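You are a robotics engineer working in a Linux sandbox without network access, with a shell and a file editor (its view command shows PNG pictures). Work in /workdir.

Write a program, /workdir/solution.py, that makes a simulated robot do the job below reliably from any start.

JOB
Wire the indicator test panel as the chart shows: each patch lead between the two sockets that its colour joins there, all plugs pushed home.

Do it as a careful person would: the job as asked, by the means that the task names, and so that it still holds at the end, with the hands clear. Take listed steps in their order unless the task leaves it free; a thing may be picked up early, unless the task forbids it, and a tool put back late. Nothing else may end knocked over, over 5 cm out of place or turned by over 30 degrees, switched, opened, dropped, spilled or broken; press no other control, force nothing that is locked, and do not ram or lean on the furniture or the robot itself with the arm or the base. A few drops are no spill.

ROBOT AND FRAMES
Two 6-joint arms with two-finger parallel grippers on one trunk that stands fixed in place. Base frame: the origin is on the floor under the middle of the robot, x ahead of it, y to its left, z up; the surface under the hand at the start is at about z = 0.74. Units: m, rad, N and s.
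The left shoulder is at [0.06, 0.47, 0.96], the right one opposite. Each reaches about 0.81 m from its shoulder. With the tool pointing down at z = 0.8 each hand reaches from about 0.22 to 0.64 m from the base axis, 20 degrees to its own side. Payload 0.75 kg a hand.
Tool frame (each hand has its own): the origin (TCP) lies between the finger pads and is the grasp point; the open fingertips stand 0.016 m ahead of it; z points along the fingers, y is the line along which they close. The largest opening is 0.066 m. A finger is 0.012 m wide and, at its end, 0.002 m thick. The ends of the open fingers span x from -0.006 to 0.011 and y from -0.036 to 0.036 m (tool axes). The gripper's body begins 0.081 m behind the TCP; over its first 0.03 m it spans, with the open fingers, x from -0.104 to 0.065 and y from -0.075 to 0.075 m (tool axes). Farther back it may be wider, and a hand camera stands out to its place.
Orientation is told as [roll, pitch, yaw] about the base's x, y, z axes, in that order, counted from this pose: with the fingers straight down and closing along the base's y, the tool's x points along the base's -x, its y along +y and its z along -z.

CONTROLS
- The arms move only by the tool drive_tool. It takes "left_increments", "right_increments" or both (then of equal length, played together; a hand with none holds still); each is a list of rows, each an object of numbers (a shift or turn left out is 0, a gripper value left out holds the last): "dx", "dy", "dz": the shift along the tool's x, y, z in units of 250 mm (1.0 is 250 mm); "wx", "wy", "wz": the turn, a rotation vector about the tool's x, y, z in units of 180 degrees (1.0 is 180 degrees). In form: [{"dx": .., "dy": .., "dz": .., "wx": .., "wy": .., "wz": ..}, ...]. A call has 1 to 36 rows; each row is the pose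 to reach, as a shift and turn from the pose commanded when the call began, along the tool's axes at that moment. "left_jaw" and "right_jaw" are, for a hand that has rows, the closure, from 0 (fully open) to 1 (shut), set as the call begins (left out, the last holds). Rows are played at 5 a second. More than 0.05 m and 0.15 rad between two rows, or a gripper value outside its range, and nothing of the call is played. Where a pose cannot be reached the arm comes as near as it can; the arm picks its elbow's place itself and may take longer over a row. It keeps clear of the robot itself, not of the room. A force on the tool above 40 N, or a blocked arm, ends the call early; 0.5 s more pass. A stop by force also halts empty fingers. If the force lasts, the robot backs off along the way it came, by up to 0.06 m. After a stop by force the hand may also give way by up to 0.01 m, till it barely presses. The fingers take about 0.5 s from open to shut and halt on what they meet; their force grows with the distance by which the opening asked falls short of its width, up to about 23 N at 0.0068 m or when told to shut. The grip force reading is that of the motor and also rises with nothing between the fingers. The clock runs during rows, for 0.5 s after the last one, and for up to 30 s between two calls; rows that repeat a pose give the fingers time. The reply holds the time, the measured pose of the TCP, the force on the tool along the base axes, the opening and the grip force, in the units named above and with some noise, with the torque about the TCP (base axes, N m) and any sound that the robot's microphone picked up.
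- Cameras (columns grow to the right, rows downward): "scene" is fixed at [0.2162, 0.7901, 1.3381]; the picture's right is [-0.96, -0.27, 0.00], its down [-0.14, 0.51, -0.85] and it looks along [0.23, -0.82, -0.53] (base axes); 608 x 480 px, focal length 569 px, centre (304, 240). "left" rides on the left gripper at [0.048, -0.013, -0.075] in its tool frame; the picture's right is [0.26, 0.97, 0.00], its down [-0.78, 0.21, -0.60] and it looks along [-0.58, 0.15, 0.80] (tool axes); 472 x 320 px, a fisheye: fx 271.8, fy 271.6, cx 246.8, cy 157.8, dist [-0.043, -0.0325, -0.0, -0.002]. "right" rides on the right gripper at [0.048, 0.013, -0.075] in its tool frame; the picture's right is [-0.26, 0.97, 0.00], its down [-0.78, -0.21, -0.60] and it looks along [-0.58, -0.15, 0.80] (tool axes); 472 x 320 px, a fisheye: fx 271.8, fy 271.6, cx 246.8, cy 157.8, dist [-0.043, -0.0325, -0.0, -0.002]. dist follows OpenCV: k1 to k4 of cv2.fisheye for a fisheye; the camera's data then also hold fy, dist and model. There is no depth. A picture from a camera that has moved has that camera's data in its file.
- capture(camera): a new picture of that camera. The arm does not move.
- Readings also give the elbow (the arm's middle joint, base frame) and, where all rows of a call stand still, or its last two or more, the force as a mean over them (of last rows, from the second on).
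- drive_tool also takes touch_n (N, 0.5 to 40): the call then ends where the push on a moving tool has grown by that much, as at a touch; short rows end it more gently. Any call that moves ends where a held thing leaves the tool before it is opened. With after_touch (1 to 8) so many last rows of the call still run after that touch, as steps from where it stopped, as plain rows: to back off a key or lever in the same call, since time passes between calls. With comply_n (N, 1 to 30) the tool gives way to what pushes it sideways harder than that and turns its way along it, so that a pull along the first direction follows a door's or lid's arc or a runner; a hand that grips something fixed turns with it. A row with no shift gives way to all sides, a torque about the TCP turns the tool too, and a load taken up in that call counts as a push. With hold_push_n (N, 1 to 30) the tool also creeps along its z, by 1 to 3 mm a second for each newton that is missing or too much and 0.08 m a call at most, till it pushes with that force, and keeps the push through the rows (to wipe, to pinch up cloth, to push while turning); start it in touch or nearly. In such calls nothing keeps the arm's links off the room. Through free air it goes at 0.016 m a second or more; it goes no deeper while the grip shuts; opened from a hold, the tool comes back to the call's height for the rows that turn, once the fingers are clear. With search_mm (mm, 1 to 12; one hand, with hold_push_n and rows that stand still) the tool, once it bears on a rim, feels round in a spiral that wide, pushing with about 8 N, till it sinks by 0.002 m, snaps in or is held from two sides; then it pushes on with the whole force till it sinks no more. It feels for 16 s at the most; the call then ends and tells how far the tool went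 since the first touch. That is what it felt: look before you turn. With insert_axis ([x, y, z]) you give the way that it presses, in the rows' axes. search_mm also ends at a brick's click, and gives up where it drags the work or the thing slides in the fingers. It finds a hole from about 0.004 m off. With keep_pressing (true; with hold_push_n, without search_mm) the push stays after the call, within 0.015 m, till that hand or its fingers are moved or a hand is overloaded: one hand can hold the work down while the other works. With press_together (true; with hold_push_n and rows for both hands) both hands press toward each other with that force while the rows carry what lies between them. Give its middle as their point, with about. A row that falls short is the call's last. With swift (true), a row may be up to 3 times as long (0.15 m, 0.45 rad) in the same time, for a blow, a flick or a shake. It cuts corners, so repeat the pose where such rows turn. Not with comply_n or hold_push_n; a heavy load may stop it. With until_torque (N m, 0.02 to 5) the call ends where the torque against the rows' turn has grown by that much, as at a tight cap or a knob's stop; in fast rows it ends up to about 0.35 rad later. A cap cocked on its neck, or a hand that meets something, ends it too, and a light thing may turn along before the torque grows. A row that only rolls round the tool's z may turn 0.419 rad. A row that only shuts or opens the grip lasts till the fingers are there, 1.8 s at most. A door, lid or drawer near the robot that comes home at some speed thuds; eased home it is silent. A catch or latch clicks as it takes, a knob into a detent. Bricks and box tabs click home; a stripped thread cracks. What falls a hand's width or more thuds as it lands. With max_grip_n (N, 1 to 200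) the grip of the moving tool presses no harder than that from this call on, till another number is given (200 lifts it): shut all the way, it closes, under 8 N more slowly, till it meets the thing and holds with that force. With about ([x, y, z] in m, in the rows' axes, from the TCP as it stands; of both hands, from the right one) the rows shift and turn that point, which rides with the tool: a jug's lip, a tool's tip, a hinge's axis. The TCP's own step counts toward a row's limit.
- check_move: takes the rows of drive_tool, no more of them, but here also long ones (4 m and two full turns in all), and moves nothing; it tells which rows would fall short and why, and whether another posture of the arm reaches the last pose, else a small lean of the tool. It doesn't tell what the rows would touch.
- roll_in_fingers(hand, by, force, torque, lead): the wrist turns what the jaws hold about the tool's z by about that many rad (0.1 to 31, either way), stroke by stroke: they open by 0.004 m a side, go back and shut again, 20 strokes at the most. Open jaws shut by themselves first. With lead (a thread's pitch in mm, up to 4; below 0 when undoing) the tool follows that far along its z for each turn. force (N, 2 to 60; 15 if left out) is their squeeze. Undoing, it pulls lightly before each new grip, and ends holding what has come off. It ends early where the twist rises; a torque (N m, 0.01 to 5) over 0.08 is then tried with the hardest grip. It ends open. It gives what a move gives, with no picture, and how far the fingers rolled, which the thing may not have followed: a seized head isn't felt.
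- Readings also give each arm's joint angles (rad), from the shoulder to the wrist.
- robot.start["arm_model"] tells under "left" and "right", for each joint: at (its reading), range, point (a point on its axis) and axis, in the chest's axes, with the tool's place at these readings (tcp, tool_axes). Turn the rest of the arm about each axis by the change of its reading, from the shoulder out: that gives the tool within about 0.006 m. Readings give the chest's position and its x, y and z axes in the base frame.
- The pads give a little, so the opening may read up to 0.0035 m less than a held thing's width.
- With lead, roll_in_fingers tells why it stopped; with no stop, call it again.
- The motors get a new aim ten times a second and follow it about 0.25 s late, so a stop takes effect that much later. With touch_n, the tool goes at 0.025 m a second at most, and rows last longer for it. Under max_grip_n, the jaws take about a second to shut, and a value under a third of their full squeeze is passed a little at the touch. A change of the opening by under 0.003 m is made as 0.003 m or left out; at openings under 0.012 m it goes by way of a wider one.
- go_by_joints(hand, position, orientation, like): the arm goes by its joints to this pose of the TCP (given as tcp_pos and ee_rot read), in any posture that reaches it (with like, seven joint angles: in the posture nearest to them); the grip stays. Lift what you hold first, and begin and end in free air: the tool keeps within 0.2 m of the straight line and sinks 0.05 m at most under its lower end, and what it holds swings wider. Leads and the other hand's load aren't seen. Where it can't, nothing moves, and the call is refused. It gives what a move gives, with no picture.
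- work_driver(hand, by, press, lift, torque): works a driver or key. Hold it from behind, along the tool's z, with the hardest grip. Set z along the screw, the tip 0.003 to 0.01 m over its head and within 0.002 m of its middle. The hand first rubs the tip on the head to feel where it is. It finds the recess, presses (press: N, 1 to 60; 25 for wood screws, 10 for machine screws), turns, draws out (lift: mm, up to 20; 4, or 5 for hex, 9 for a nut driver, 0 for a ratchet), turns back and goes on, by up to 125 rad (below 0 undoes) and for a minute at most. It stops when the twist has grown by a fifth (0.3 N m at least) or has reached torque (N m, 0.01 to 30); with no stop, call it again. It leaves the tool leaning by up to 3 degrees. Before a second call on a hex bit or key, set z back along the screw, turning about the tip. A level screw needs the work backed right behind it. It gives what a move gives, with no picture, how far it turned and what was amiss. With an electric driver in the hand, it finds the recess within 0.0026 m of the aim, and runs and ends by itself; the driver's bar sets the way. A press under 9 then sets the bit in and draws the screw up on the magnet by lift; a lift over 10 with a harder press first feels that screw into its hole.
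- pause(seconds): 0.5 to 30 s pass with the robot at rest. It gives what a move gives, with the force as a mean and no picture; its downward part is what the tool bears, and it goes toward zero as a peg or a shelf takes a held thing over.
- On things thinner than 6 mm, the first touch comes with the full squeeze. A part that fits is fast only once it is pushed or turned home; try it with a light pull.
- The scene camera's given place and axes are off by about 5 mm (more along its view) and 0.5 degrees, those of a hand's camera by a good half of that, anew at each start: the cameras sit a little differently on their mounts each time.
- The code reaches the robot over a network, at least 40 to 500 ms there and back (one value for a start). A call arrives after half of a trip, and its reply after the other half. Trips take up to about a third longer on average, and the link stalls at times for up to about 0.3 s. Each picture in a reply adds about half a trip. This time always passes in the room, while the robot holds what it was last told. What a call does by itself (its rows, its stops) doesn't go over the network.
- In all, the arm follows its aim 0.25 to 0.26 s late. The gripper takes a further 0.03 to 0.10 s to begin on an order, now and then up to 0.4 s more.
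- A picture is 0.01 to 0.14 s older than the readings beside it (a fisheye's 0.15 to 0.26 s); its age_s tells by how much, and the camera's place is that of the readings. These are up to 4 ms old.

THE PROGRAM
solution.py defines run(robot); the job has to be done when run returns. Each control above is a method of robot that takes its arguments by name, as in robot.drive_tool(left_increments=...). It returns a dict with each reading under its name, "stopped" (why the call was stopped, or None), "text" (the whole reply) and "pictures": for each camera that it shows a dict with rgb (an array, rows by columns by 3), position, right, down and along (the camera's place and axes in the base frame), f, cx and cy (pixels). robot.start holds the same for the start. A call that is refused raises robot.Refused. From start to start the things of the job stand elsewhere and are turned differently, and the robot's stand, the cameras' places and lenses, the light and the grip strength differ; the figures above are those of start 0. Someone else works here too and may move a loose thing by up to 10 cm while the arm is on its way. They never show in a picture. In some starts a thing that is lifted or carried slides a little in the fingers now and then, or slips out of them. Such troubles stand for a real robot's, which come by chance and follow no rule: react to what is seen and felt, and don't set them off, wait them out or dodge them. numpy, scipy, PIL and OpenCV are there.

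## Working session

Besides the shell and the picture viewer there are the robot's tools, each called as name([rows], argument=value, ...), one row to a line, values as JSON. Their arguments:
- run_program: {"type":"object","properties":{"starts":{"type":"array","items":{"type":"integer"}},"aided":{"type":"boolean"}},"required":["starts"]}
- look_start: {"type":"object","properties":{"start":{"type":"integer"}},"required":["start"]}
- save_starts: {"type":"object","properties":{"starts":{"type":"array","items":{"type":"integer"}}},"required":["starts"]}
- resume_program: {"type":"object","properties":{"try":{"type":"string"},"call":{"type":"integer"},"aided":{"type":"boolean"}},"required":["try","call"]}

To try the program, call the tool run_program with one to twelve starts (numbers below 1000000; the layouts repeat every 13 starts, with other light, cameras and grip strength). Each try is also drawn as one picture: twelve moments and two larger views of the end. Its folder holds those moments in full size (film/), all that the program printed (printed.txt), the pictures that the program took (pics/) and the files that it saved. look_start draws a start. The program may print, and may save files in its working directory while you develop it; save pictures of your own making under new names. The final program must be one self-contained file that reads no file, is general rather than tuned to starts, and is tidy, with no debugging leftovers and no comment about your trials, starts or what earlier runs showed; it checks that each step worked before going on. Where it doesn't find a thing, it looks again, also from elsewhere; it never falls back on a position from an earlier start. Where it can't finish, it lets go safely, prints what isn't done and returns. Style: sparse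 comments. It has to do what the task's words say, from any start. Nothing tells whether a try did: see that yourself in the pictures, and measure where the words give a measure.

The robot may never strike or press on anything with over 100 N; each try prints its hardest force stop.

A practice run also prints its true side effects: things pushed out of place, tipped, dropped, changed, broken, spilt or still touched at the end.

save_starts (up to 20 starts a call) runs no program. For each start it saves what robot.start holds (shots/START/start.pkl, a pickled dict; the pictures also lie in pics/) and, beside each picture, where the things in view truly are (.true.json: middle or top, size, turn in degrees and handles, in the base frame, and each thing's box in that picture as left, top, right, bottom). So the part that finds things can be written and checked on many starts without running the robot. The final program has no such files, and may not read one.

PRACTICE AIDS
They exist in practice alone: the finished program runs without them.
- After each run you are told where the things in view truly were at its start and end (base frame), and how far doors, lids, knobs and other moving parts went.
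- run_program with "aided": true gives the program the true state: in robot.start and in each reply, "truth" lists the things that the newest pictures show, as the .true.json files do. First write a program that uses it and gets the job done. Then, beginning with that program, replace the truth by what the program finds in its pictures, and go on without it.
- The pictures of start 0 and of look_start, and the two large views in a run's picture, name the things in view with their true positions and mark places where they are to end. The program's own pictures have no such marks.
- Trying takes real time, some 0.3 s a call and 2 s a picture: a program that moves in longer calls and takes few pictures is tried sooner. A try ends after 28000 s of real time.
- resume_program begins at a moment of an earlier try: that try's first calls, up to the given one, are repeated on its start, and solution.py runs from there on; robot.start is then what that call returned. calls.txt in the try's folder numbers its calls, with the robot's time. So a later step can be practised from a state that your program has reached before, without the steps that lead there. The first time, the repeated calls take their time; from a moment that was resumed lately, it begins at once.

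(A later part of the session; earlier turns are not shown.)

```bash
cd /workdir; ls; wc -l src/*.py; cat src/10_geom.py src/20_panel.py
```

```text
dev
pics
runs
shots
solution.py
src
start0
view
  161 src/10_geom.py
  163 src/20_panel.py
   53 src/25_chart.py
  112 src/30_plug.py
   85 src/35_table.py
  316 src/40_arm.py
  258 src/50_work.py
  200 src/60_plan.py
  299 src/70_job.py
 1647 total
"""Wires the indicator test panel as its chart shows.

All work is done in the panel's frame: origin on the table under the middle of the socket face,
x into the panel, y to the left, z up. The printed face serves as a marker from which the hand
cameras learn where the hands truly are.
"""
import contextlib
import copy
import functools
import itertools

import cv2
import numpy as np
from scipy.linalg import block_diag
from scipy.ndimage import gaussian_filter1d
from scipy.spatial.transform import Rotation

X, Y, Z = np.eye(3)
FINGERS_DOWN = np.diag([-1.0, 1.0, -1.0])


def turn(vector):
    return Rotation.from_rotvec(vector).as_matrix()


def turn_between(start, end):
    return Rotation.from_matrix(end @ start.T).as_rotvec()


def unit(v):
    v = np.asarray(v, float)
    return v / (np.linalg.norm(v, axis=-1, keepdims=True) + 1e-12)


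def variances(*spreads):
    return np.diag(np.hstack(spreads) ** 2)


def heading(yaw):
    return np.array([np.cos(yaw), np.sin(yaw), 0.0])


def wrap(angle):
    return (angle + np.pi) % (2 * np.pi) - np.pi


def tool_axes(tilt, yaw=0.0, lean=0.0):
    """Fingers tilted forward along the heading yaw, the hand leaning about that heading."""
    return turn(Z * yaw) @ turn(X * lean) @ turn(-Y * tilt) @ FINGERS_DOWN


def plane_grid(origin, across, down, columns, rows):
    return origin + columns[None, :, None] * across + rows[:, None, None] * down


class View:
    """One picture with its camera."""

    def __init__(self, picture):
        self.rgb = np.ascontiguousarray(picture["rgb"], np.uint8)
        self.position = np.array(picture["position"], float)
        u, _, vt = np.linalg.svd(np.column_stack([picture[k] for k in ("right", "down", "along")]))
        self.axes = u @ vt
        self.focal = np.array([picture["f"], picture.get("fy", picture["f"])], float)
        self.centre = np.array([picture["cx"], picture["cy"]], float)
        self.dist = np.array(picture["dist"], float) if picture.get("model") == "fisheye" else None
        self.clear = np.ones(self.rgb.shape[:2], np.uint8)
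        if self.dist is not None:
            rows, columns = np.indices(self.clear.shape)
            radius = np.hypot(columns - self.centre[0], rows - self.centre[1])
            self.clear[radius > 0.9 * self.focal[0]] = 0

    def placed(self, position, axes):
        view = copy.copy(self)
        view.position, view.axes = position, axes
        return view

    def _stretch(self, angle):
        k, a2 = self.dist, angle * angle
        return 1 + a2 * (k[0] + a2 * (k[1] + a2 * (k[2] + a2 * k[3])))

    def project(self, points):
        v = (np.asarray(points) - self.position) @ self.axes
        if self.dist is None:
            return v[..., :2] / np.maximum(v[..., 2:], 1e-3) * self.focal + self.centre
        radius = np.hypot(v[..., 0], v[..., 1]) + 1e-12
        angle = np.minimum(np.arctan2(radius, v[..., 2]), 1.3)
        return v[..., :2] * (angle * self._stretch(angle) / radius)[..., None] * self.focal + self.centre

    def pick(self, image, pixels, smooth=True, border=cv2.BORDER_CONSTANT):
        pixels = np.asarray(pixels, np.float32)
        grid = pixels if pixels.ndim == 3 else pixels.reshape(1, -1, 2)
        values = cv2.remap(image, grid, None, cv2.INTER_LINEAR if smooth else cv2.INTER_NEAREST, borderMode=border)
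        return values.reshape(pixels.shape[:-1] + image.shape[2:])

    def sees(self, pixels):
        return self.pick(self.clear, pixels, smooth=False) > 0

    def rectify(self, points, image=None):
        """The picture at a grid of points, and where these are in sight."""
        pixels = self.project(points)
        return self.pick(self.rgb if image is None else image, pixels, border=cv2.BORDER_REPLICATE), self.sees(pixels)

    def outline(self, points, tangents, outwards):
        """Pixels of edge points, and the edge's normals there on the side of the outward directions."""
        pixels = self.project(points)
        along = unit(self.project(points + 1e-4 * tangents) - pixels)
        normals = np.column_stack([along[:, 1], -along[:, 0]])
        side = ((self.project(points + 1e-4 * outwards) - pixels) * normals).sum(1)
        return pixels, normals * np.sign(side)[:, None]


def find_edges(view, image, pixels, normals, reach):
    """Offset and height of the best rise of the image along each normal."""
    steps = np.arange(-reach - 2, reach + 2.01, 0.5)
    profile = view.pick(image, pixels[:, None] + normals[:, None] * steps[:, None], border=cv2.BORDER_REPLICATE)
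    slope = 2 * gaussian_filter1d(profile, 1.5, axis=1, order=1)
    nearness = 1 - 0.4 * (steps / (reach + 1)) ** 2
    best = np.argmax((slope * nearness)[:, 3:-3], axis=1) + 3
    a, b, c = (slope[np.arange(len(best)), best + k] for k in (-1, 0, 1))
    peaked = (b >= a - 0.02 * abs(b)) & (b >= c - 0.02 * abs(b))
    fraction = np.clip(0.5 * (a - c) / np.minimum(a - 2 * b + c, -1e-9), -1, 1)
    return steps[best] + 0.5 * fraction, np.where(peaked, b, 0.0)


class EdgeFit:
    """Moves a model's outline onto the edges of an image that is brighter outside it.

    outline(x) gives pixels and normals; prior and cov are what is known of x beforehand.
    """

    def __init__(self, view, image, outline, prior, cov, reaches, least, start=None, weights=1.0, noise=0.6):
        prior, spread = np.asarray(prior, float), np.linalg.cholesky(cov)
        x = prior.copy() if start is None else np.array(start, float)
        for reach in reaches:
            pixels, normals = outline(x)
            offsets, heights = find_edges(view, image, pixels, normals, reach)
            self.visible = view.sees(pixels) & view.sees(pixels + 2 * normals) & view.sees(pixels - 2 * normals)
            found = self.visible & (heights > least) & view.sees(pixels + normals * offsets[:, None])
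            slopes = np.column_stack([((outline(x + 1e-3 * d)[0] - pixels) * normals).sum(1) * 1e3
                                      for d in spread.T])
            known, step, scale = np.linalg.solve(spread, x - prior), np.zeros(len(x)), max(0.5, reach / 4)
            for _ in range(6):
                misses = offsets - slopes @ step
                weight = found * weights / (1 + (misses / scale) ** 2) ** 2 / max(noise, scale) ** 2
                normal = (slopes.T * weight) @ slopes + np.eye(len(x))
                step = np.linalg.solve(normal, (slopes.T * weight) @ offsets - known)
            x = x + spread @ step
        self.x = x
        self.misses = offsets - slopes @ step
        self.inliers = found & (np.abs(self.misses) < 1.0)
        self.share = self.inliers.sum() / max(1, self.visible.sum())
        self.cov = spread @ np.linalg.inv(normal) @ spread.T
        self.surprise = np.linalg.norm(known + step)


def edge_points(start, end, outward, count):
    start, end = np.array(start, float), np.array(end, float)
    points = start + (end - start) * ((np.arange(count) + 0.5) / count)[:, None]
    return np.stack([points, np.tile(unit(end - start), (count, 1)), np.tile(outward, (count, 1))], axis=1)


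# ---------------------------------------------------------------- the panel

PANEL_HALF, FACE_LOW, FACE_HIGH = 0.289, 0.0033, 0.077
GROUP_Y = 0.145 * np.array([1.5, 0.5, -0.5, -1.5])
SOCKET_Y = (GROUP_Y[:, None] + [0.034, -0.034]).ravel()
SOCKET_Z, DISC_RADIUS = 0.04, 0.00805
BAND_HALF, BAND_LOW, BAND_HIGH = 0.068, 0.0577, 0.0749
SOCKET_NAMES = ["FUSE IN", "FUSE OUT", "BATTERY +", "BATTERY -", "FLASHER FEED", "FLASHER LOAD", "LAMP -", "LAMP +"]
# Sizes of the printed words: the groups' titles, and the labels under the sockets.
TITLE_WIDTHS = (0.046, 0.084, 0.083, 0.052)
LABEL_SIZES = ((0.02, 0.015), (0.045, 0.015), (0.012, 0.013), (0.02, 0.005),
               (0.047, 0.012), (0.047, 0.012), (0.02, 0.005), (0.012, 0.013))


def socket_place(number):
    return np.array([0.0, SOCKET_Y[number], SOCKET_Z])


def face_edges():
    """Points, tangents and directions from dark to light on the printed face."""
    parts = []
    for y in GROUP_Y:
        left, right = y + BAND_HALF, y - BAND_HALF
        parts.append(edge_points([0, left, BAND_LOW], [0, right, BAND_LOW], -Z, 26))
        parts.append(edge_points([0, left, BAND_HIGH], [0, right, BAND_HIGH], Z, 14))
        for end, outward in ((left, Y), (right, -Y)):
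            parts.append(edge_points([0, end, BAND_LOW + 0.002], [0, end, BAND_HIGH - 0.002], outward, 5))
    for number in range(len(SOCKET_Y)):
        angles = np.linspace(0, 2 * np.pi, 16, endpoint=False)
        radial = np.outer(np.cos(angles), Y) + np.outer(np.sin(angles), Z)
        parts.append(np.stack([socket_place(number) + DISC_RADIUS * radial, np.cross(X, radial), radial], axis=1))
    parts.append(edge_points([0, PANEL_HALF, FACE_LOW], [0, -PANEL_HALF, FACE_LOW], Z, 80))
    return np.concatenate(parts).transpose(1, 0, 2)


FACE_EDGES = face_edges()
FACE_CELL = 0.0025


def contrast(image, seen):
    """Brightness against that of the surroundings; zero where nothing is seen."""
    seen = seen.astype(np.float32)
    level = np.log(image.astype(np.float32) + 15)
    near, wide = (cv2.GaussianBlur(level * seen, (0, 0), s) / (cv2.GaussianBlur(seen, (0, 0), s) + 1e-3) for s in (0.9, 5))
    return np.clip(near - wide, -0.5, 0.5) * seen


def face_pattern():
    y, z = np.meshgrid(np.arange(0.30, -0.3001, -FACE_CELL), np.arange(0.083, -0.0021, -FACE_CELL))
    shade = np.where((z > FACE_LOW) & (z < FACE_HIGH) & (np.abs(y) < PANEL_HALF), 190.0, 120.0)
    for middle, width in zip(GROUP_Y, TITLE_WIDTHS):
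        shade[(np.abs(y - middle) < BAND_HALF) & (z > BAND_LOW) & (z < BAND_HIGH)] = 55
        shade[(np.abs(y - middle) < width / 2) & (z > BAND_LOW + 0.002) & (z < BAND_HIGH - 0.002)] = 110
    for middle, (width, height) in zip(SOCKET_Y, LABEL_SIZES):
        shade[np.hypot(y - middle, z - SOCKET_Z) < DISC_RADIUS] = 80
        shade[(np.abs(y - middle) < width / 2) & (z < 0.027) & (z > 0.027 - height)] = 115
    return contrast(shade, np.ones(shade.shape))


FACE_PATTERN = face_pattern()


def search_face(view, span):
    """Likely corrections (shift, turn) of the camera's pose, the best first. span: x, y, z and yaw."""
    reach_y, reach_z = (FACE_CELL * np.ceil(s / FACE_CELL) for s in span[1:3])
    columns = np.arange(-0.30 - reach_y, 0.3001 + reach_y, FACE_CELL)
    rows = np.arange(-0.083 - reach_z, 0.0021 + reach_z, FACE_CELL)
    grid = plane_grid(np.zeros(3), -Y, -Z, columns, rows)
    blue = np.ascontiguousarray(view.rgb[..., 2])

    def around(reach, step):
        return step * np.arange(-int(reach / step), int(reach / step) + 1)

    found = []
    step = float(np.clip(-0.05 * view.position[0], 0.006, 0.015))
    for depth, roll, yaw in itertools.product(around(span[0], step), (-0.04, 0.0, 0.04), around(span[3], 0.05)):
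        rotation = np.array([roll, 0.0, yaw])
        image, seen = view.placed(view.position + depth * X, turn(rotation) @ view.axes).rectify(grid, blue)
        score = cv2.matchTemplate(contrast(image, seen), FACE_PATTERN, cv2.TM_CCORR)
        score -= 0.35 * cv2.matchTemplate(seen.astype(np.float32), FACE_PATTERN ** 2, cv2.TM_CCORR)
        _, best, _, (column, row) = cv2.minMaxLoc(score)
        found.append((best, np.array([depth, column * FACE_CELL - reach_y, row * FACE_CELL - reach_z]), rotation))
    return sorted(found, key=lambda f: -f[0])


def fit_face(view, pivot, cov, start, reaches):
    """Fits a shift and a turn about the pivot that put the camera where it truly is."""
    def outline(x):
        rotation = turn(x[3:6])
        moved = view.placed(pivot + x[:3] + rotation @ (view.position - pivot), rotation @ view.axes)
        pixels, normals = moved.outline(*FACE_EDGES)
        return pixels + x[6] * normals, normals

    blue = view.rgb[..., 2].astype(np.float32)
    least = max(3.0, 0.025 * np.percentile(blue, 85))
    return EdgeFit(view, blue, outline, np.zeros(7), block_diag(cov, 0.15 ** 2), reaches, least, start=np.r_[start, 0.0])


def face_found(fit):
    on_sides = np.abs(FACE_EDGES[1][:, 2]) > 0.7
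    return fit.inliers.sum() >= 18 and fit.share > 0.55 and (fit.inliers & on_sides).sum() >= 4


def locate_by_face(view, pivot, cov, span):
    """The fit of the face in this view, or None; span is how far off the camera's pose may be."""
    fits = [fit_face(view, pivot, cov, np.zeros(6), (7, 4, 2, 1.5))] if span[1] < 0.04 else []
    if not (fits and face_found(fits[0]) and fits[0].share > 0.8):
        for _, shift, rotation in search_face(view, span)[:3]:
            start = np.r_[shift + (np.eye(3) - turn(rotation)) @ (view.position - pivot), rotation]
            fits.append(fit_face(view, pivot, cov, start, (6, 4, 3, 2, 1.5)))
    return max(filter(face_found, fits), key=lambda f: f.inliers.sum(), default=None)


# ---------------------------------------------------------------- the fingers

# One finger in the tool frame, with y counted outward from its tip's inner face.
TIP_NEAR, TIP_FAR = np.array([0.008, 0.0003, 0.017]), np.array([-0.0018, 0.0, 0.0159])
FINGER_FAR, FINGER_BACK = np.array([-0.015, 0.0035, -0.02]), np.array([0.0117, 0.0119, -0.005])
FINGER_PARTS = [
    np.array([TIP_NEAR, TIP_FAR, [-0.029, 0.007, -0.058], [-0.02, 0.03, -0.058], [0.018, 0.03, -0.04], [0.019, 0.006, -0.045]]),
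    np.array([[x, y, z] for x, z in ((0.018, -0.044), (0.025, -0.05), (0.027, -0.057), (0.02, -0.07), (-0.02, -0.07))
              for y in (0.007, 0.03)]),
]


def both_fingers(points, width):
    return [(np.asarray(points) + [0, width / 2, 0]) * [1, side, 1] for side in (1, -1)]


def finger_mask(view, width, margin=3):
    """Where the fingers are in a view that is placed in the tool frame."""
    mask = np.zeros(view.clear.shape, np.uint8)
    for part in FINGER_PARTS:
        for corners in both_fingers(part, width):
            for trio in itertools.combinations(corners, 3):
                rim = np.concatenate([np.linspace(trio[i - 1], trio[i], 6) for i in range(3)])
                cv2.fillPoly(mask, [np.round(view.project(rim)).astype(np.int32)], 1)
    return cv2.dilate(mask, cv2.getStructuringElement(cv2.MORPH_ELLIPSE, (2 * margin + 1,) * 2)) > 0


def fit_mount(view, brightest, width):
    """The camera's true place in the tool frame, from the outline of the open fingers."""
    inside = np.array([0.005, 0.003, 0.005])
    edges = np.concatenate([edge_points(a + 0.1 * (b - a), b - 0.1 * (b - a), (a + b) / 2 - inside, count) for a, b, count in
                            ((TIP_FAR, FINGER_FAR, 14), (TIP_NEAR, TIP_FAR, 8), (FINGER_BACK, TIP_NEAR, 12))])
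    points = np.concatenate(both_fingers(edges[:, 0], width))
    tangents = np.concatenate(both_fingers(edges[:, 1], 0))
    pixels = view.project(points)
    along = unit(view.project(points + 1e-4 * tangents) - pixels)
    normals = np.column_stack([along[:, 1], -along[:, 0]])
    middles = np.repeat(view.project(np.array(both_fingers(inside, width))), len(edges), axis=0)
    normals *= np.sign(((pixels - middles) * normals).sum(1))[:, None]

    def outline(x):
        return view.placed(view.position + x, view.axes).project(points), normals

    image = np.minimum(brightest, np.percentile(brightest, 60)).astype(np.float32)
    fits = [EdgeFit(view, image, outline, np.zeros(3), variances([0.005] * 3), (20, 14, 8, 4, 2), 6.0, start=start)
            for start in (np.zeros(3), 0.006 * X, -0.006 * X)]
    best = max(fits, key=lambda f: f.share)
    return (view.position + best.x, best.share)
```

```bash
cd /workdir; cat src/40_arm.py
```

```text
# ---------------------------------------------------------------- the arms

class Mishap(Exception):
    """A step didn't go as planned."""


@contextlib.contextmanager
def noting_mishaps():
    """Ends a step that goes wrong, so that the work can go on after it."""
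    try:
        yield
    except Mishap as mishap:
        print(f"Setback: {mishap}.")
        plog('MISHAP', mishap)  #DBG


HAND_CORNERS = np.array([[x, side * y, z] for side in (1, -1) for x, y, z in (
    (-0.002, 0.013, 0.016), (0.008, 0.013, 0.017), (-0.01, 0.02, -0.007), (-0.02, 0.03, -0.033), (-0.029, 0.04, -0.058),
    (0.027, 0.04, -0.057), (-0.104, 0.03, -0.081), (-0.08, 0.03, -0.081), (-0.055, 0.03, -0.081), (-0.03, 0.075, -0.081),
    (0.03, 0.075, -0.081), (0.07, 0.03, -0.07))])


def touches_panel(place, axes):
    """Whether the hand comes too close to the panel or to the fittings on its top."""
    x, y, z = (place + HAND_CORNERS @ axes.T).T
    return bool(np.any((np.abs(y) < PANEL_HALF + 0.02) & (((x > -0.001) & (z < 0.088)) | ((x > 0.02) & (z < 0.118)))))


def between(start, end, longest, widest):
    """Evenly spaced poses that lead from one pose to another."""
    shift, rotation = end[0] - start[0], turn_between(start[1], end[1])
    count = int(np.ceil(max(np.linalg.norm(shift) / longest, np.linalg.norm(rotation) / widest, 1)))
    return [(start[0] + share * shift, turn(share * rotation) @ start[1]) for share in np.arange(1, count + 1) / count]


class Linkage:
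    """An arm's kinematics in the base frame, as its motors read them."""

    def __init__(self, model, chest):
        self.joints = joints = [i for i, axis in enumerate(model["axis"]) if np.any(axis)]
        self.home = np.array(model["at"])[joints]
        self.limits = np.array(model["range"])[joints]
        self.points = np.array(model["point"])[joints] + chest
        self.axes = unit(np.array(model["axis"])[joints])
        self.tcp = np.array(model["tcp"]) + chest
        u, _, vt = np.linalg.svd(np.array(model["tool_axes"]).T)
        self.tool = u @ vt
        upper, fore = self.points[[2, 4]] - self.points[[1, 2]]
        self.straight_elbow = self.home[2] - np.arccos(unit(upper) @ unit(fore))
        self.arm_length = np.linalg.norm(upper) + np.linalg.norm(fore)
        self.hand_length = np.linalg.norm(self.tcp - self.points[4])

    def forward(self, angles):
        """The tool's place, its axes and the Jacobian."""
        rotation, shift, axes, points = np.eye(3), np.zeros(3), [], []
        for step, axis, point in zip(turn(self.axes * (angles - self.home)[:, None]), self.axes, self.points):
            axes.append(rotation @ axis)
            points.append(rotation @ point + shift)
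            shift = shift + rotation @ (point - step @ point)
            rotation = rotation @ step
        place = rotation @ self.tcp + shift
        return place, rotation @ self.tool, np.vstack([np.cross(axes, place - np.array(points)).T, np.array(axes).T])

    def solve(self, place, axes, angles):
        """Joint angles for a pose, near the given ones, and what is left of the way."""
        for _ in range(40):
            at, rotation, jacobian = self.forward(angles)
            miss = np.r_[place - at, turn_between(rotation, axes)]
            if np.abs(miss).max() < 1e-6:
                break
            step = np.linalg.solve(jacobian.T @ jacobian + 1e-5 * np.eye(6), jacobian.T @ miss)
            angles = angles + step / max(1.0, np.abs(step).max() / 0.4)
        return angles, np.abs(miss).max()


class Friction:
    """How far each joint stays behind its command: a band whose middle and half width are learnt."""

    HALVES = np.array([0.0015, 0.018, 0.004, 0.0015, 0.002, 0.001])
    NOISE = np.array([0.001, 0.0012, 0.0018, 0.003, 0.003, 0.004])

    def __init__(self):
        self.band = np.column_stack([[0.0, 0.018, 0.003, 0.0, 0.0, 0.0], self.HALVES])
        self.cov = np.array([variances(0.006, 0.2 * half) for half in self.HALVES])

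    def lag(self, directions):
        return self.band[:, 0] - directions * self.band[:, 1]

    def loosen(self, amount):
        self.cov[:, 0, 0] += amount ** 2
        self.cov[:, 1, 1] += (35 * amount * self.HALVES) ** 2
        self.cov[1, 0, 1] = self.cov[1, 1, 0] = self.cov[1, 0, 1] + 0.5 * amount ** 2

    def learn(self, directions, lags):
        for joint in np.flatnonzero(directions):
            row = np.array([1.0, -directions[joint]])
            gain = self.cov[joint] @ row / (row @ self.cov[joint] @ row + self.NOISE[joint] ** 2)
            self.band[joint] += gain * (lags[joint] - row @ self.band[joint])
            self.cov[joint] -= np.outer(gain, row @ self.cov[joint])
        self.band[:, 1] = np.clip(self.band[:, 1], 0.4 * self.HALVES, 1.6 * self.HALVES)


class Hand:
    """One arm with its gripper and camera. Poses given and returned are true ones, in the panel's frame."""

    OPENING = 0.066
    STIFFNESS = np.array([230.0, 130.0, 350.0, 65.0, 90.0, 20.0])
    REST = np.array([0.002, 0.002, 0.002, 0.008, 0.008, 0.008])

    def __init__(self, robot, name, snapped):
        self.robot, self.name, self.snapped = robot, name, snapped
        self.side = 1 if name == "left" else -1
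        self.linkage = Linkage(robot.start["arm_model"][name], np.array(robot.start["chest position"]))
        self.angles = self.linkage.home
        self.read(robot.start)
        place, axes = self.linkage.forward(self.angles)[:2]
        self.command = (place, axes)
        view = View(robot.start["pictures"][name])
        self.given_mount = (axes.T @ (view.position - place), axes.T @ view.axes)
        self.mount = self.given_mount
        self.friction, self.directions = Friction(), np.ones(6)
        self.origin, self.to_panel = np.zeros(3), np.eye(3)
        # Errors of the readings: shift of the base (3), joint offsets (6), sag under gravity (6), the rest (6).
        self.errors = np.zeros(21)
        self.errors_cov = variances([0.015] * 3, [0.03, 0.02, 0.03, 0.06, 0.06, 0.06], [1e-4, 0.05, 0.05, 0.1, 0.15, 0.02],
                                    self.REST)
        self.seen_at = self.pose()

    def read(self, reply):
        self.width = reply[self.name + "_width"]
        self.force = np.array(reply[self.name + "_wrist_force"])  #DBG
        axes = Rotation.from_euler("xyz", reply[self.name + "_ee_rot"]).as_matrix() @ FINGERS_DOWN
        guess = np.array(reply[self.name + "_joint angles"])[self.linkage.joints]
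        self.angles = self.linkage.solve(np.array(reply[self.name + "_tcp_pos"]), axes, guess)[0]

    def listen(self, reply):
        """Notes the socket at which a plug was heard to snap in."""
        if "snap" in str(reply.get("heard")):
            self.snapped.add(int(np.abs(SOCKET_Y - self.pose()[0][1]).argmin()))
        return reply

    def _levers(self, angles):
        _, axes, jacobian = self.linkage.forward(angles)
        return -(jacobian[:3].T + np.cross(jacobian[3:].T, -0.12 * axes[:, 2]))[:, 2]

    def _bend(self, angles):
        return self.errors[3:9] + self.errors[9:15] * self._levers(angles)

    def pose(self, angles=None):
        angles = self.angles if angles is None else angles
        place, axes, _ = self.linkage.forward(angles + self._bend(angles))
        return (self.to_panel @ (place - self.origin) + self.errors[:3] + self.errors[15:18],
                turn(self.errors[18:]) @ self.to_panel @ axes)

    def angles_for(self, place, axes, near):
        """The readings at which the tool truly has this pose, and what is left of the way."""
        place = self.to_panel.T @ (place - self.errors[:3] - self.errors[15:18]) + self.origin
        bent, miss = self.linkage.solve(place, self.to_panel.T @ turn(-self.errors[18:]) @ axes, near + self._bend(near))
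        return bent - self._bend(bent - self._bend(bent)), miss

    def posture(self, place, axes):
        """The readings for a pose, with the elbow up and the wrist bent downward; None if there are none."""
        offset = self.origin + place - self.linkage.points[1]
        if np.linalg.norm(offset - self.linkage.hand_length * axes[:, 2]) > self.linkage.arm_length + 0.04:
            return None
        swing = -np.arctan2(offset[1], offset[0])
        spin = wrap(swing + np.arctan2(-axes[0, 1], axes[1, 1]))
        angles, miss = self.angles_for(place, axes, np.array([swing, -0.6, 1.7, 0.0, 0.9, spin]))
        angles[5] = wrap(angles[5])
        return angles if miss < 1e-4 else None

    def strain(self, place, axes):
        """How hard a pose is for the arm: 0 if easy, infinite if out of reach or too close to the panel."""
        angles = None if touches_panel(place, axes) else self.posture(place, axes)
        if angles is None:
            return np.inf
        room = np.minimum(angles - self.linkage.limits[:, 0], self.linkage.limits[:, 1] - angles).min()
        margins, elbow = np.array([room - 0.1, angles[4] - 0.2]), angles[2] - self.linkage.straight_elbow
        if margins.min() < 0 or elbow < 0.3:
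            return np.inf
        return float((np.clip(1 - margins / [0.2, 0.3], 0, 1) ** 2).sum() + 1 / np.sin(min(elbow, np.pi / 2)) - 1)

    def picture(self):
        """A picture placed in the tool frame."""
        view = View(self.listen(self.robot.capture(camera=self.name))["pictures"][self.name])
        axes = view.axes @ self.given_mount[1].T
        self.angles = self.linkage.solve(view.position - axes @ self.given_mount[0], axes, self.angles)[0]
        return view.placed(*self.mount)

    def in_room(self, view):
        place, axes = self.pose()
        return view.placed(place + axes @ self.mount[0], axes @ self.mount[1])

    def locate(self, view):
        """Learns the arm's errors from the panel's face in the view; tells whether it was found."""
        place, axes = self.pose()
        way = np.linalg.norm(place - self.seen_at[0]) + 0.2 * np.linalg.norm(turn_between(self.seen_at[1], axes))
        kept = np.r_[np.ones(15), np.full(6, np.exp(-0.04 - way / 0.25))]
        self.errors = self.errors * kept
        self.errors_cov = self.errors_cov * np.outer(kept, kept) + np.diag(np.r_[np.zeros(15), self.REST ** 2] * (1 - kept ** 2))
        jacobian = np.kron(np.eye(2), self.to_panel) @ self.linkage.forward(self.angles + self._bend(self.angles))[2]
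        effect = np.hstack([np.eye(6)[:, :3], jacobian, jacobian * self._levers(self.angles), np.eye(6)])
        self.cov = effect @ self.errors_cov @ effect.T
        spread = np.sqrt(np.diag(self.cov))
        span = np.clip(3 * (spread[:3] + 0.25 * spread[3:].max()), 0.012, 0.06)
        fit = locate_by_face(self.in_room(view), self.pose()[0], self.cov, np.r_[span, min(0.16, 3 * spread[5])])
        found = fit is not None and fit.surprise < 7
        if found:
            gain = self.errors_cov @ effect.T @ np.linalg.inv(self.cov)
            self.errors = self.errors + gain @ fit.x[:6]
            self.errors_cov = self.errors_cov - gain @ (self.cov - fit.cov[:6, :6]) @ gain.T
            self.cov = fit.cov[:6, :6]
        self.seen_at, self.face_fit = self.pose(), fit
        return found

    def look(self):
        """A picture placed in the panel's frame, with the fingers masked."""
        view = self.picture()
        view.clear[finger_mask(view, self.width)] = 0
        before = self.pose()  #DBG
        self.located = self.locate(view)
        note_view(self, self.in_room(view), before)  #DBG
        return self.in_room(view)

    def drive(self, commands, width=None):
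        """Plays commanded poses of the base frame; raises Mishap where the robot stops."""
        poses = [self.command]
        for pose in commands:
            poses += between(poses[-1], pose, 0.045, 0.14)
        for start in range(1, len(poses), 36):
            (place, axes), batch = self.command, poses[start:start + 36]
            order = {self.name + "_increments": [
                dict(zip(("dx", "dy", "dz", "wx", "wy", "wz"),
                         np.r_[axes.T @ (p - place) / 0.25, axes.T @ turn_between(axes, a) / np.pi].tolist()))
                for p, a in batch]}
            if width is not None:
                order[self.name + "_jaw"] = float(np.clip(1 - width / self.OPENING, 0, 1))
            try:
                reply = self.robot.drive_tool(**order)
            except self.robot.Refused as refusal:
                raise Mishap(f"a move of the {self.name} arm was refused: {refusal}") from refusal
            self.read(reply)
            self.listen(reply)
            self.command = batch[-1]
            if reply["stopped"]:
                self.command = self.linkage.forward(self.angles - self.friction.lag(0))[:2]
                self.friction.loosen(0.01)
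                raise Mishap(f"the {self.name} arm stopped: {reply['stopped']}")

    def grip(self, width):
        self.drive([self.command] * 3, width)

    def jump(self, place, axes):
        """Goes through free air by the joints, after which the command is known exactly."""
        angles = self.posture(place, axes) - self.friction.lag(0)
        goal = self.linkage.forward(angles)[:2]
        like = np.zeros(7)
        like[self.linkage.joints] = angles
        orientation = Rotation.from_matrix(goal[1] @ FINGERS_DOWN).as_euler("xyz")
        try:
            self.read(self.robot.go_by_joints(hand=self.name, position=goal[0].tolist(), orientation=orientation.tolist(),
                                              like=like.tolist()))
            self.command = goal
        except self.robot.Refused:
            self.move((place, axes))

    def _path(self, poses, step):
        """Joint angles along straight lines; on the way the wrist turns as the joints would have it."""
        place, path = self.pose()[0], [self.angles]
        for goal, axes in poses:
            first, last = path[-1], self.posture(goal, axes)
            if last is None:
                raise Mishap(f"a place is out of the {self.name} arm's reach")
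            count = int(np.ceil(max(np.linalg.norm(goal - place) / step, np.abs(last - first).max() / 0.12, 1)))
            for share in np.arange(1, count) / count:
                angles = first + share * (last - first)
                path.append(self.angles_for(place + share * (goal - place), self.pose(angles)[1], angles)[0])
            path.append(last)
            place = goal
        return path

    def _load(self, angles, push):
        """By how much the soft joints have to be led for the tool to give a push."""
        return self.linkage.forward(angles)[2][:3].T @ self.to_panel.T @ push / self.STIFFNESS

    def rock(self, pose, push, sway):
        """Pushes while swaying along the panel's face, which frees a pin from a rim or from jamming."""
        angles = self._path([pose], 1.0)[-1]
        t = np.arange(20)
        sway = sway * np.minimum(1, np.minimum(t + 1, t[::-1]) / 3)
        pushes = push + np.outer(sway * np.sin(t * 2 * np.pi / 6.5), Y) + np.outer(1.2 * sway * np.sin(t * 2 * np.pi / 10), Z)
        lag = self.friction.lag(0.3 * self.directions)
        self.drive([self.linkage.forward(angles + self._load(angles, each) - lag)[:2] for each in pushes])

    def move(self, *poses, step=0.03, rest=2, width=None, push=None):
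        """Goes through the poses, leading each joint by its friction and by the push that the hand is to give."""
        path = self._path(poses, step)
        load = 0.0 if push is None else self._load(path[-1], push)
        stuck_at, commands = path[0], []
        for before, angles in zip(path, path[1:]):
            reverses = (stuck_at - angles) * self.directions > 1.5 * Friction.NOISE
            reverses &= push is None
            self.directions = np.where(reverses, -self.directions, self.directions)
            stuck_at = np.where((angles - stuck_at) * self.directions > 0, angles, stuck_at)
            lead = load - self.friction.lag(self.directions)
            commands += [self.linkage.forward(q + lead)[:2] for q in ((before, angles) if reverses[1] else (angles,))]
        self.drive(commands + commands[-1:] * rest, width)
        plog('  go', self.name[0], poses[-1][0] * 1000, 'err', (self.pose()[0] - poses[-1][0]) * 1000, np.degrees(turn_between(poses[-1][1], self.pose()[1])), 'F', self.force, 'w', self.width)  #DBG
        if np.linalg.norm(self.pose()[0] - poses[-1][0]) > 0.03:
            raise Mishap(f"the {self.name} arm didn't get where it was sent")
        if push is None and rest:
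            self.friction.loosen(0.001 + 0.01 * np.abs(path[-1] - path[0]).max())
            lags = self.angles - self.linkage.solve(*self.command, self.angles)[0]
            went = (path[-1] - path[0]) * self.directions > 0
            self.friction.learn(self.directions * (went | (len(poses) > 1) | (len(path) > 4)), lags)
```

```bash
cd /workdir; cat src/50_work.py
```

```text
# ---------------------------------------------------------------- taking and placing one plug

PAD = np.array([0.003, 0.0, 0.011])
STRADDLE, WIDE = 0.022, 0.036
CARRY_Z, CORD_THICKNESS, DRAW_BACK = 0.062, 0.004, 0.035


class Grip:
    """How the fingers stand to a plug's body; back is counted from its front."""

    def __init__(self, tilt, lean=0.0, back=0.013, backward=False):
        self.tilt, self.lean, self.back, self.backward = tilt, lean, back, backward

    def pose(self, plug, height=0.0):
        """The tool's pose at a lying plug, with the lower fingertip this high over the table."""
        axes = tool_axes(self.tilt, plug.yaw + np.pi * self.backward, self.lean)
        place = plug.at(-self.back) - axes @ PAD
        up = unit(Z - axes[2, 1] * axes[:, 1])
        lowest = min((place + axes @ tip)[2] for tip in both_fingers(TIP_NEAR, STRADDLE))
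        return place + up * (height - lowest) / up[2], axes


def refit(view, plug):
    """The lying plug's place as this view shows it."""
    plug = Plug(plug.colour, [*plug.front[:2], LYING_Z], heading(plug.yaw))
    fit = fit_plug(view, plug, (0.004, 0.004, 0.0005, 0.06, 0.01))
    if fit.share < 0.85:
        propped = [fit_plug(view, plug, (0.004, 0.004, 0.0008, 0.08, 0.12), 0.0, start=[0, 0, 0, 0, pitch, 0]) for pitch in (0, -0.17)]
        fit = best_fit([fit] + propped)
    if fit.share < 0.6:
        fit = best_fit([fit] + [f for f in TableView(view).plugs(plug.colour) if f.plug.near(plug, 0.025) and f.plug.axis @ plug.axis > 0.8])
    plog('  lying', fit.plug.at(-0.012) * 1000, np.degrees([fit.plug.yaw, fit.plug.axis[2]]), round(fit.share, 2), int(fit.inliers.sum()), tstr(fit.plug))  #DBG
    if fit.inliers.sum() < 14 or fit.share < 0.45:
        raise Mishap(f"the {plug.colour} plug isn't where it was seen")
    return fit.plug


class Held:
    """A plug between the fingers, kept in the tool frame."""

    def __init__(self, hand, plug, grip):
        self.hand, self.grip = hand, grip
        plug = plug.seen_from(*hand.pose())
        self.measured = self.plug = Plug(plug.colour, plug.front * [1, 0, 1], plug.axis * [1, 0, 1])

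    def now(self):
        return self.plug.carried(*self.hand.pose())

    def pose(self, front, axes):
        return front - axes @ self.plug.front, axes

    def is_held(self):
        return 0.0098 < self.hand.width < 0.0135

    def feel(self):
        if not self.is_held():
            raise Mishap(f"the {self.plug.colour} plug has slipped from the fingers")

    def _fit(self, view, spreads, start=None):
        place, axes = self.hand.pose()
        return fit_plug(view, self.measured.carried(place, axes), spreads, -self.grip.back, start=start, up=-axes[:, 2])

    def _unmoved(self, view):
        fit = self._fit(view, (0.0007, 0.0007, 0.0007, 0.02, 0.015))
        if fit.share > 0.5 and fit.surprise < 4:
            self.plug = fit.plug.seen_from(*self.hand.pose())
        p = fit.plug; plog('  held tip', p.at(PIN) * 1000, 'mid', p.at(-0.012) * 1000, 'yp', np.degrees([p.yaw, np.arcsin(p.axis[2])]), 'x', fit.x[:3] * 1000, round(fit.share, 2), int(fit.inliers.sum()), round(fit.surprise, 1), tstr(p))  #DBG
        return fit.share > 0.5 and fit.surprise < 4 and fit.share

    def unmoved(self):
        """Looks whether the plug still sits as it was measured."""
        self.feel()
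        return self._unmoved(self.hand.look())

    def _measure(self, view):
        share = self._unmoved(view)
        aheads = (0,) if share > 0.8 else (0, -0.004, 0.004, -0.008, 0.008)
        body = best_fit([self._fit(view, (0.004, 0.0007, 0.002, 0.03, 0.2), [ahead, 0, 0, 0, pitch, 0])
                         for ahead in aheads for pitch in (0, -0.25, 0.25)])
        if body.share < 0.55 or has_rider(view, body.plug):
            plog('  RIDER' if body.share >= 0.55 else '  BADFIT', round(body.share, 2))  #DBG
            return False
        plug = fit_pin(view, body)
        if plug or share < 0.8 or abs(body.x[4]) > 0.06:
            self.measured = self.plug = (plug or body.plug).seen_from(*self.hand.pose())
        p = self.now(); plog('  measured', p.at(PIN) * 1000, 'yp', np.degrees([p.yaw, np.arcsin(p.axis[2])]), 'x', body.x[:3] * 1000, np.degrees(body.x[4]), round(body.share, 2), plug is not None)  #DBG
        return True

    def _shed(self):
        """Dips the pin and draws it back, so that a cord that rides on it falls off."""
        (place, axes), ahead = self.hand.pose(), heading(self.now().yaw)
        dipped = turn(0.5 * np.cross(Z, ahead)) @ axes
        back = place - 0.025 * ahead + 0.004 * Z
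        poses = [pose for pose in ((place + 0.004 * Z, dipped), (back, dipped), (back, axes)) if np.isfinite(self.hand.strain(*pose))]
        if poses:
            self.hand.move(*poses, step=0.008)

    def measure(self):
        """Finds how the plug sits in the fingers; done over the table, against which its pin shows."""
        for attempt in range(3):
            if attempt:
                self._shed()
            self.feel()
            if self._measure(self.hand.look()):
                return
        raise Mishap(f"the {self.plug.colour} plug doesn't sit clear in the fingers")


def take(hand, plug, grip, shallow):
    """Grips a lying plug; a shallow grip keeps the fingertips above a cord that lies beside it."""
    hand.move(grip.pose(plug, 0.1), grip.pose(plug, 0.055), width=WIDE)
    for height in (0.028, 0.016):
        plug = refit(hand.look(), plug)
        hand.move(grip.pose(plug, height), step=0.01)
    plug = refit(hand.look(), plug)
    hand.move(grip.pose(plug, CORD_THICKNESS * shallow), step=0.006, width=STRADDLE)
    if not shallow:
        hand.move(grip.pose(plug, -0.001), push=-2.0 * Z)
    plug = refit(hand.look(), plug)
    held = Held(hand, plug, grip)
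    plog('  before grip', plug.seen_from(*hand.pose()).at(-grip.back) * 1000)  #DBG
    hand.grip(0.0)
    plog('  grip', hand.width)  #DBG
    if not 0.0102 < hand.width < 0.0124:
        raise Mishap(f"the fingers didn't close on the {plug.colour} plug alone")
    return held


def lift(held):
    """Draws the plug back from under any cord that lies across it, and raises it."""
    hand, grip, plug = held.hand, held.grip, held.now()
    drawn = Plug(plug.colour, plug.at(-DRAW_BACK), plug.axis)
    if not (drawn.front[0] > -0.25 and np.isfinite(hand.strain(*grip.pose(drawn, 0.007)))):
        drawn = plug
    hand.move(grip.pose(plug, 0.005), grip.pose(drawn, 0.007), grip.pose(drawn, 0.02), step=0.007)
    held.measure()
    place, axes = hand.pose()
    hand.move((place + (CARRY_Z - held.now().middle[2]) * Z, axes), step=0.012, rest=0)


def put_down(held, spot, grip):
    hand = held.hand
    hand.move(grip.pose(spot, CARRY_Z - 0.01), step=0.02, rest=1)
    hand.move(grip.pose(spot, 0.02), step=0.015)
    held.unmoved()
    hand.move(grip.pose(spot, 0.0), step=0.006)
    hand.grip(STRADDLE)


# ---------------------------------------------------------------- plugging in

AIM_OFFSETS = 0.001 * np.array([[0, 0, 0.4], [0, 0, 0.4], [0, 0, 1.6], [0, 0, -0.8], [0, 0, 2.8]])


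def bring_to_socket(held, hole, axes):
    """Brings the pin's tip in front of the hole, always moving toward it; gives the tool's axes, or None if that failed."""
    hand = held.hand
    for gap in (0.035, 0.018, 0.009, 0.004, 0.002):
        if gap > 0.01:
            axes = turn(np.cross(axes @ held.plug.axis, X)) @ axes
            if not np.isfinite(hand.strain(*held.pose(hole - 0.004 * X, axes))):
                raise Mishap(f"the {held.plug.colour} plug has turned too far in the fingers")
        hand.move(held.pose(hole - (PIN + gap) * X, axes), step=0.01 if gap > 0.02 else 0.005)
        if not held.unmoved():
            return None
    return axes if np.linalg.norm((held.now().at(PIN) - hole)[1:]) < 0.002 else None


def feed_in(held, hole, axes):
    """Pushes the pin in as far as a moderate force takes it; gives the depth."""
    hand = held.hand
    force, trim, depth, sways = 0.0, np.zeros(3), held.now().at(PIN)[0], [2.5, 3.5, 4.5]
    for _ in range(20):
        pose = held.pose(hole + trim + (depth + 0.0025 - PIN) * X, axes)
        try:
            if depth < 0.0025 and force > 5 and sways:
                hand.rock(pose, 3.0 * X, sways.pop(0))
                force = 5.0
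            else:
                hand.move(pose, push=force * X)
        except Mishap:
            break
        held.feel()
        tip = held.now().at(PIN)
        force += 2.5 * (tip[0] - depth < 0.001)
        depth = tip[0]
        trim = np.clip(trim + 0.5 * (hole - tip) * [0, 1, 1], -0.0015, 0.0015)
        plog('  feed', force, len(sways), 'depth', depth * 1000, 'off', (tip - hole)[1:] * 1000, tstr(held.now()))  #DBG
        if depth > 0.0085 or force > (13 if depth > 0.0025 else 10):
            break
    hand.move(hand.pose(), push=0 * X)
    held.unmoved()
    return held.now().at(PIN)[0]


def plug_in(held, socket, lean):
    """Sets the plug into the socket and lets go of it; gives the pin's depth."""
    hand, axes = held.hand, tool_axes(held.grip.tilt, 0.0, lean)
    lane = socket_place(socket) - 0.09 * X
    hand.move(held.pose(lane + (CARRY_Z - SOCKET_Z) * Z, axes), step=0.02, rest=0)
    for offset in AIM_OFFSETS:
        hand.move(held.pose(lane, axes), step=0.01)
        held.measure()
        hole = socket_place(socket) + offset
        aligned = bring_to_socket(held, hole, axes)
        depth = 0.0 if aligned is None else feed_in(held, hole, aligned)
        if depth > 0.0055:
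            hand.grip(STRADDLE)
            return depth
        place, present = hand.pose()
        hand.move((place - 0.02 * X, present), step=0.006, rest=0)
    raise Mishap(f"the {held.plug.colour} plug didn't go into {SOCKET_NAMES[socket]}")


def gap_at_socket(view, colour, socket):
    """How far a plug of this colour stands out of the socket; None if there is none."""
    guess = Plug(colour, socket_place(socket) - 0.003 * X, X)
    fit = best_fit([fit_plug(view, guess, (0.005, 0.0004, 0.0004, 0.02, 0.02), 0.0, (5, 3, 2, 1.5), [ahead, 0, 0, 0, 0, 0])
                    for ahead in (0.003, -0.001, -0.006)])
    p = fit.plug; plog('  socket', socket, 'gap', -p.front[0] * 1000, (p.front - socket_place(socket))[1:] * 1000, np.degrees([p.yaw, np.arcsin(p.axis[2])]), round(fit.share, 2), int(fit.inliers.sum()), tstr(p))  #DBG
    share = fit.inliers[~fit.front_rim].sum() / max(1, fit.visible[~fit.front_rim].sum())
    return -fit.plug.front[0] if share > 0.62 and fit.inliers.sum() >= 22 else None


SEAT_TILT, SEAT_WIDTH = np.radians(20), 0.0065
SHOULDER_TOUCH = np.array([-0.003, 0.0, 0.0115])


def seat_pose(socket, lean, gap, above=0.0):
    """The pose in which the fingers' front edges touch the rear of a plug's body that is this far from home."""
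    axes = tool_axes(SEAT_TILT, 0.0, lean)
    return socket_place(socket) - (BODY + gap) * X - axes @ SHOULDER_TOUCH + above * unit(Z - axes[2, 1] * axes[:, 1]), axes


def press_home(hand, socket, lean, gap, force):
    """Straddles the plug's neck and pushes on its body's rear, ever harder from this force on; gives the last force."""
    hand.move(seat_pose(socket, lean, gap + 0.012), step=0.01, width=STRADDLE)
    for behind in (0.007, 0.004):
        hand.look()
        hand.move(seat_pose(socket, lean, gap + behind), step=0.005)
    hand.look()
    hand.grip(SEAT_WIDTH)
    home, axes = seat_pose(socket, lean, 0.0)
    hand.move(seat_pose(socket, lean, gap), step=0.003, push=4.0 * X)
    aside, left = np.zeros(3), (home - hand.pose()[0])[0]
    for force in np.arange(force, 36, 3):
        hand.rock((home - (left - 0.002) * X, axes), force * X + aside, 4.0)
        miss = home - hand.pose()[0]
        plog('  press', force, 'miss', miss * 1000, 'F', hand.force, hand.width, socket in hand.snapped, tstr(Plug('', socket_place(socket), X)))  #DBG
        if socket in hand.snapped or miss[0] < 0.0005:
            break
        left = miss[0]
        aside = np.clip(aside + 1500 * miss * [0, 1, 1], -5, 5)
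    hand.move(hand.pose(), push=0 * X)
    hand.grip(STRADDLE)
    return force
```

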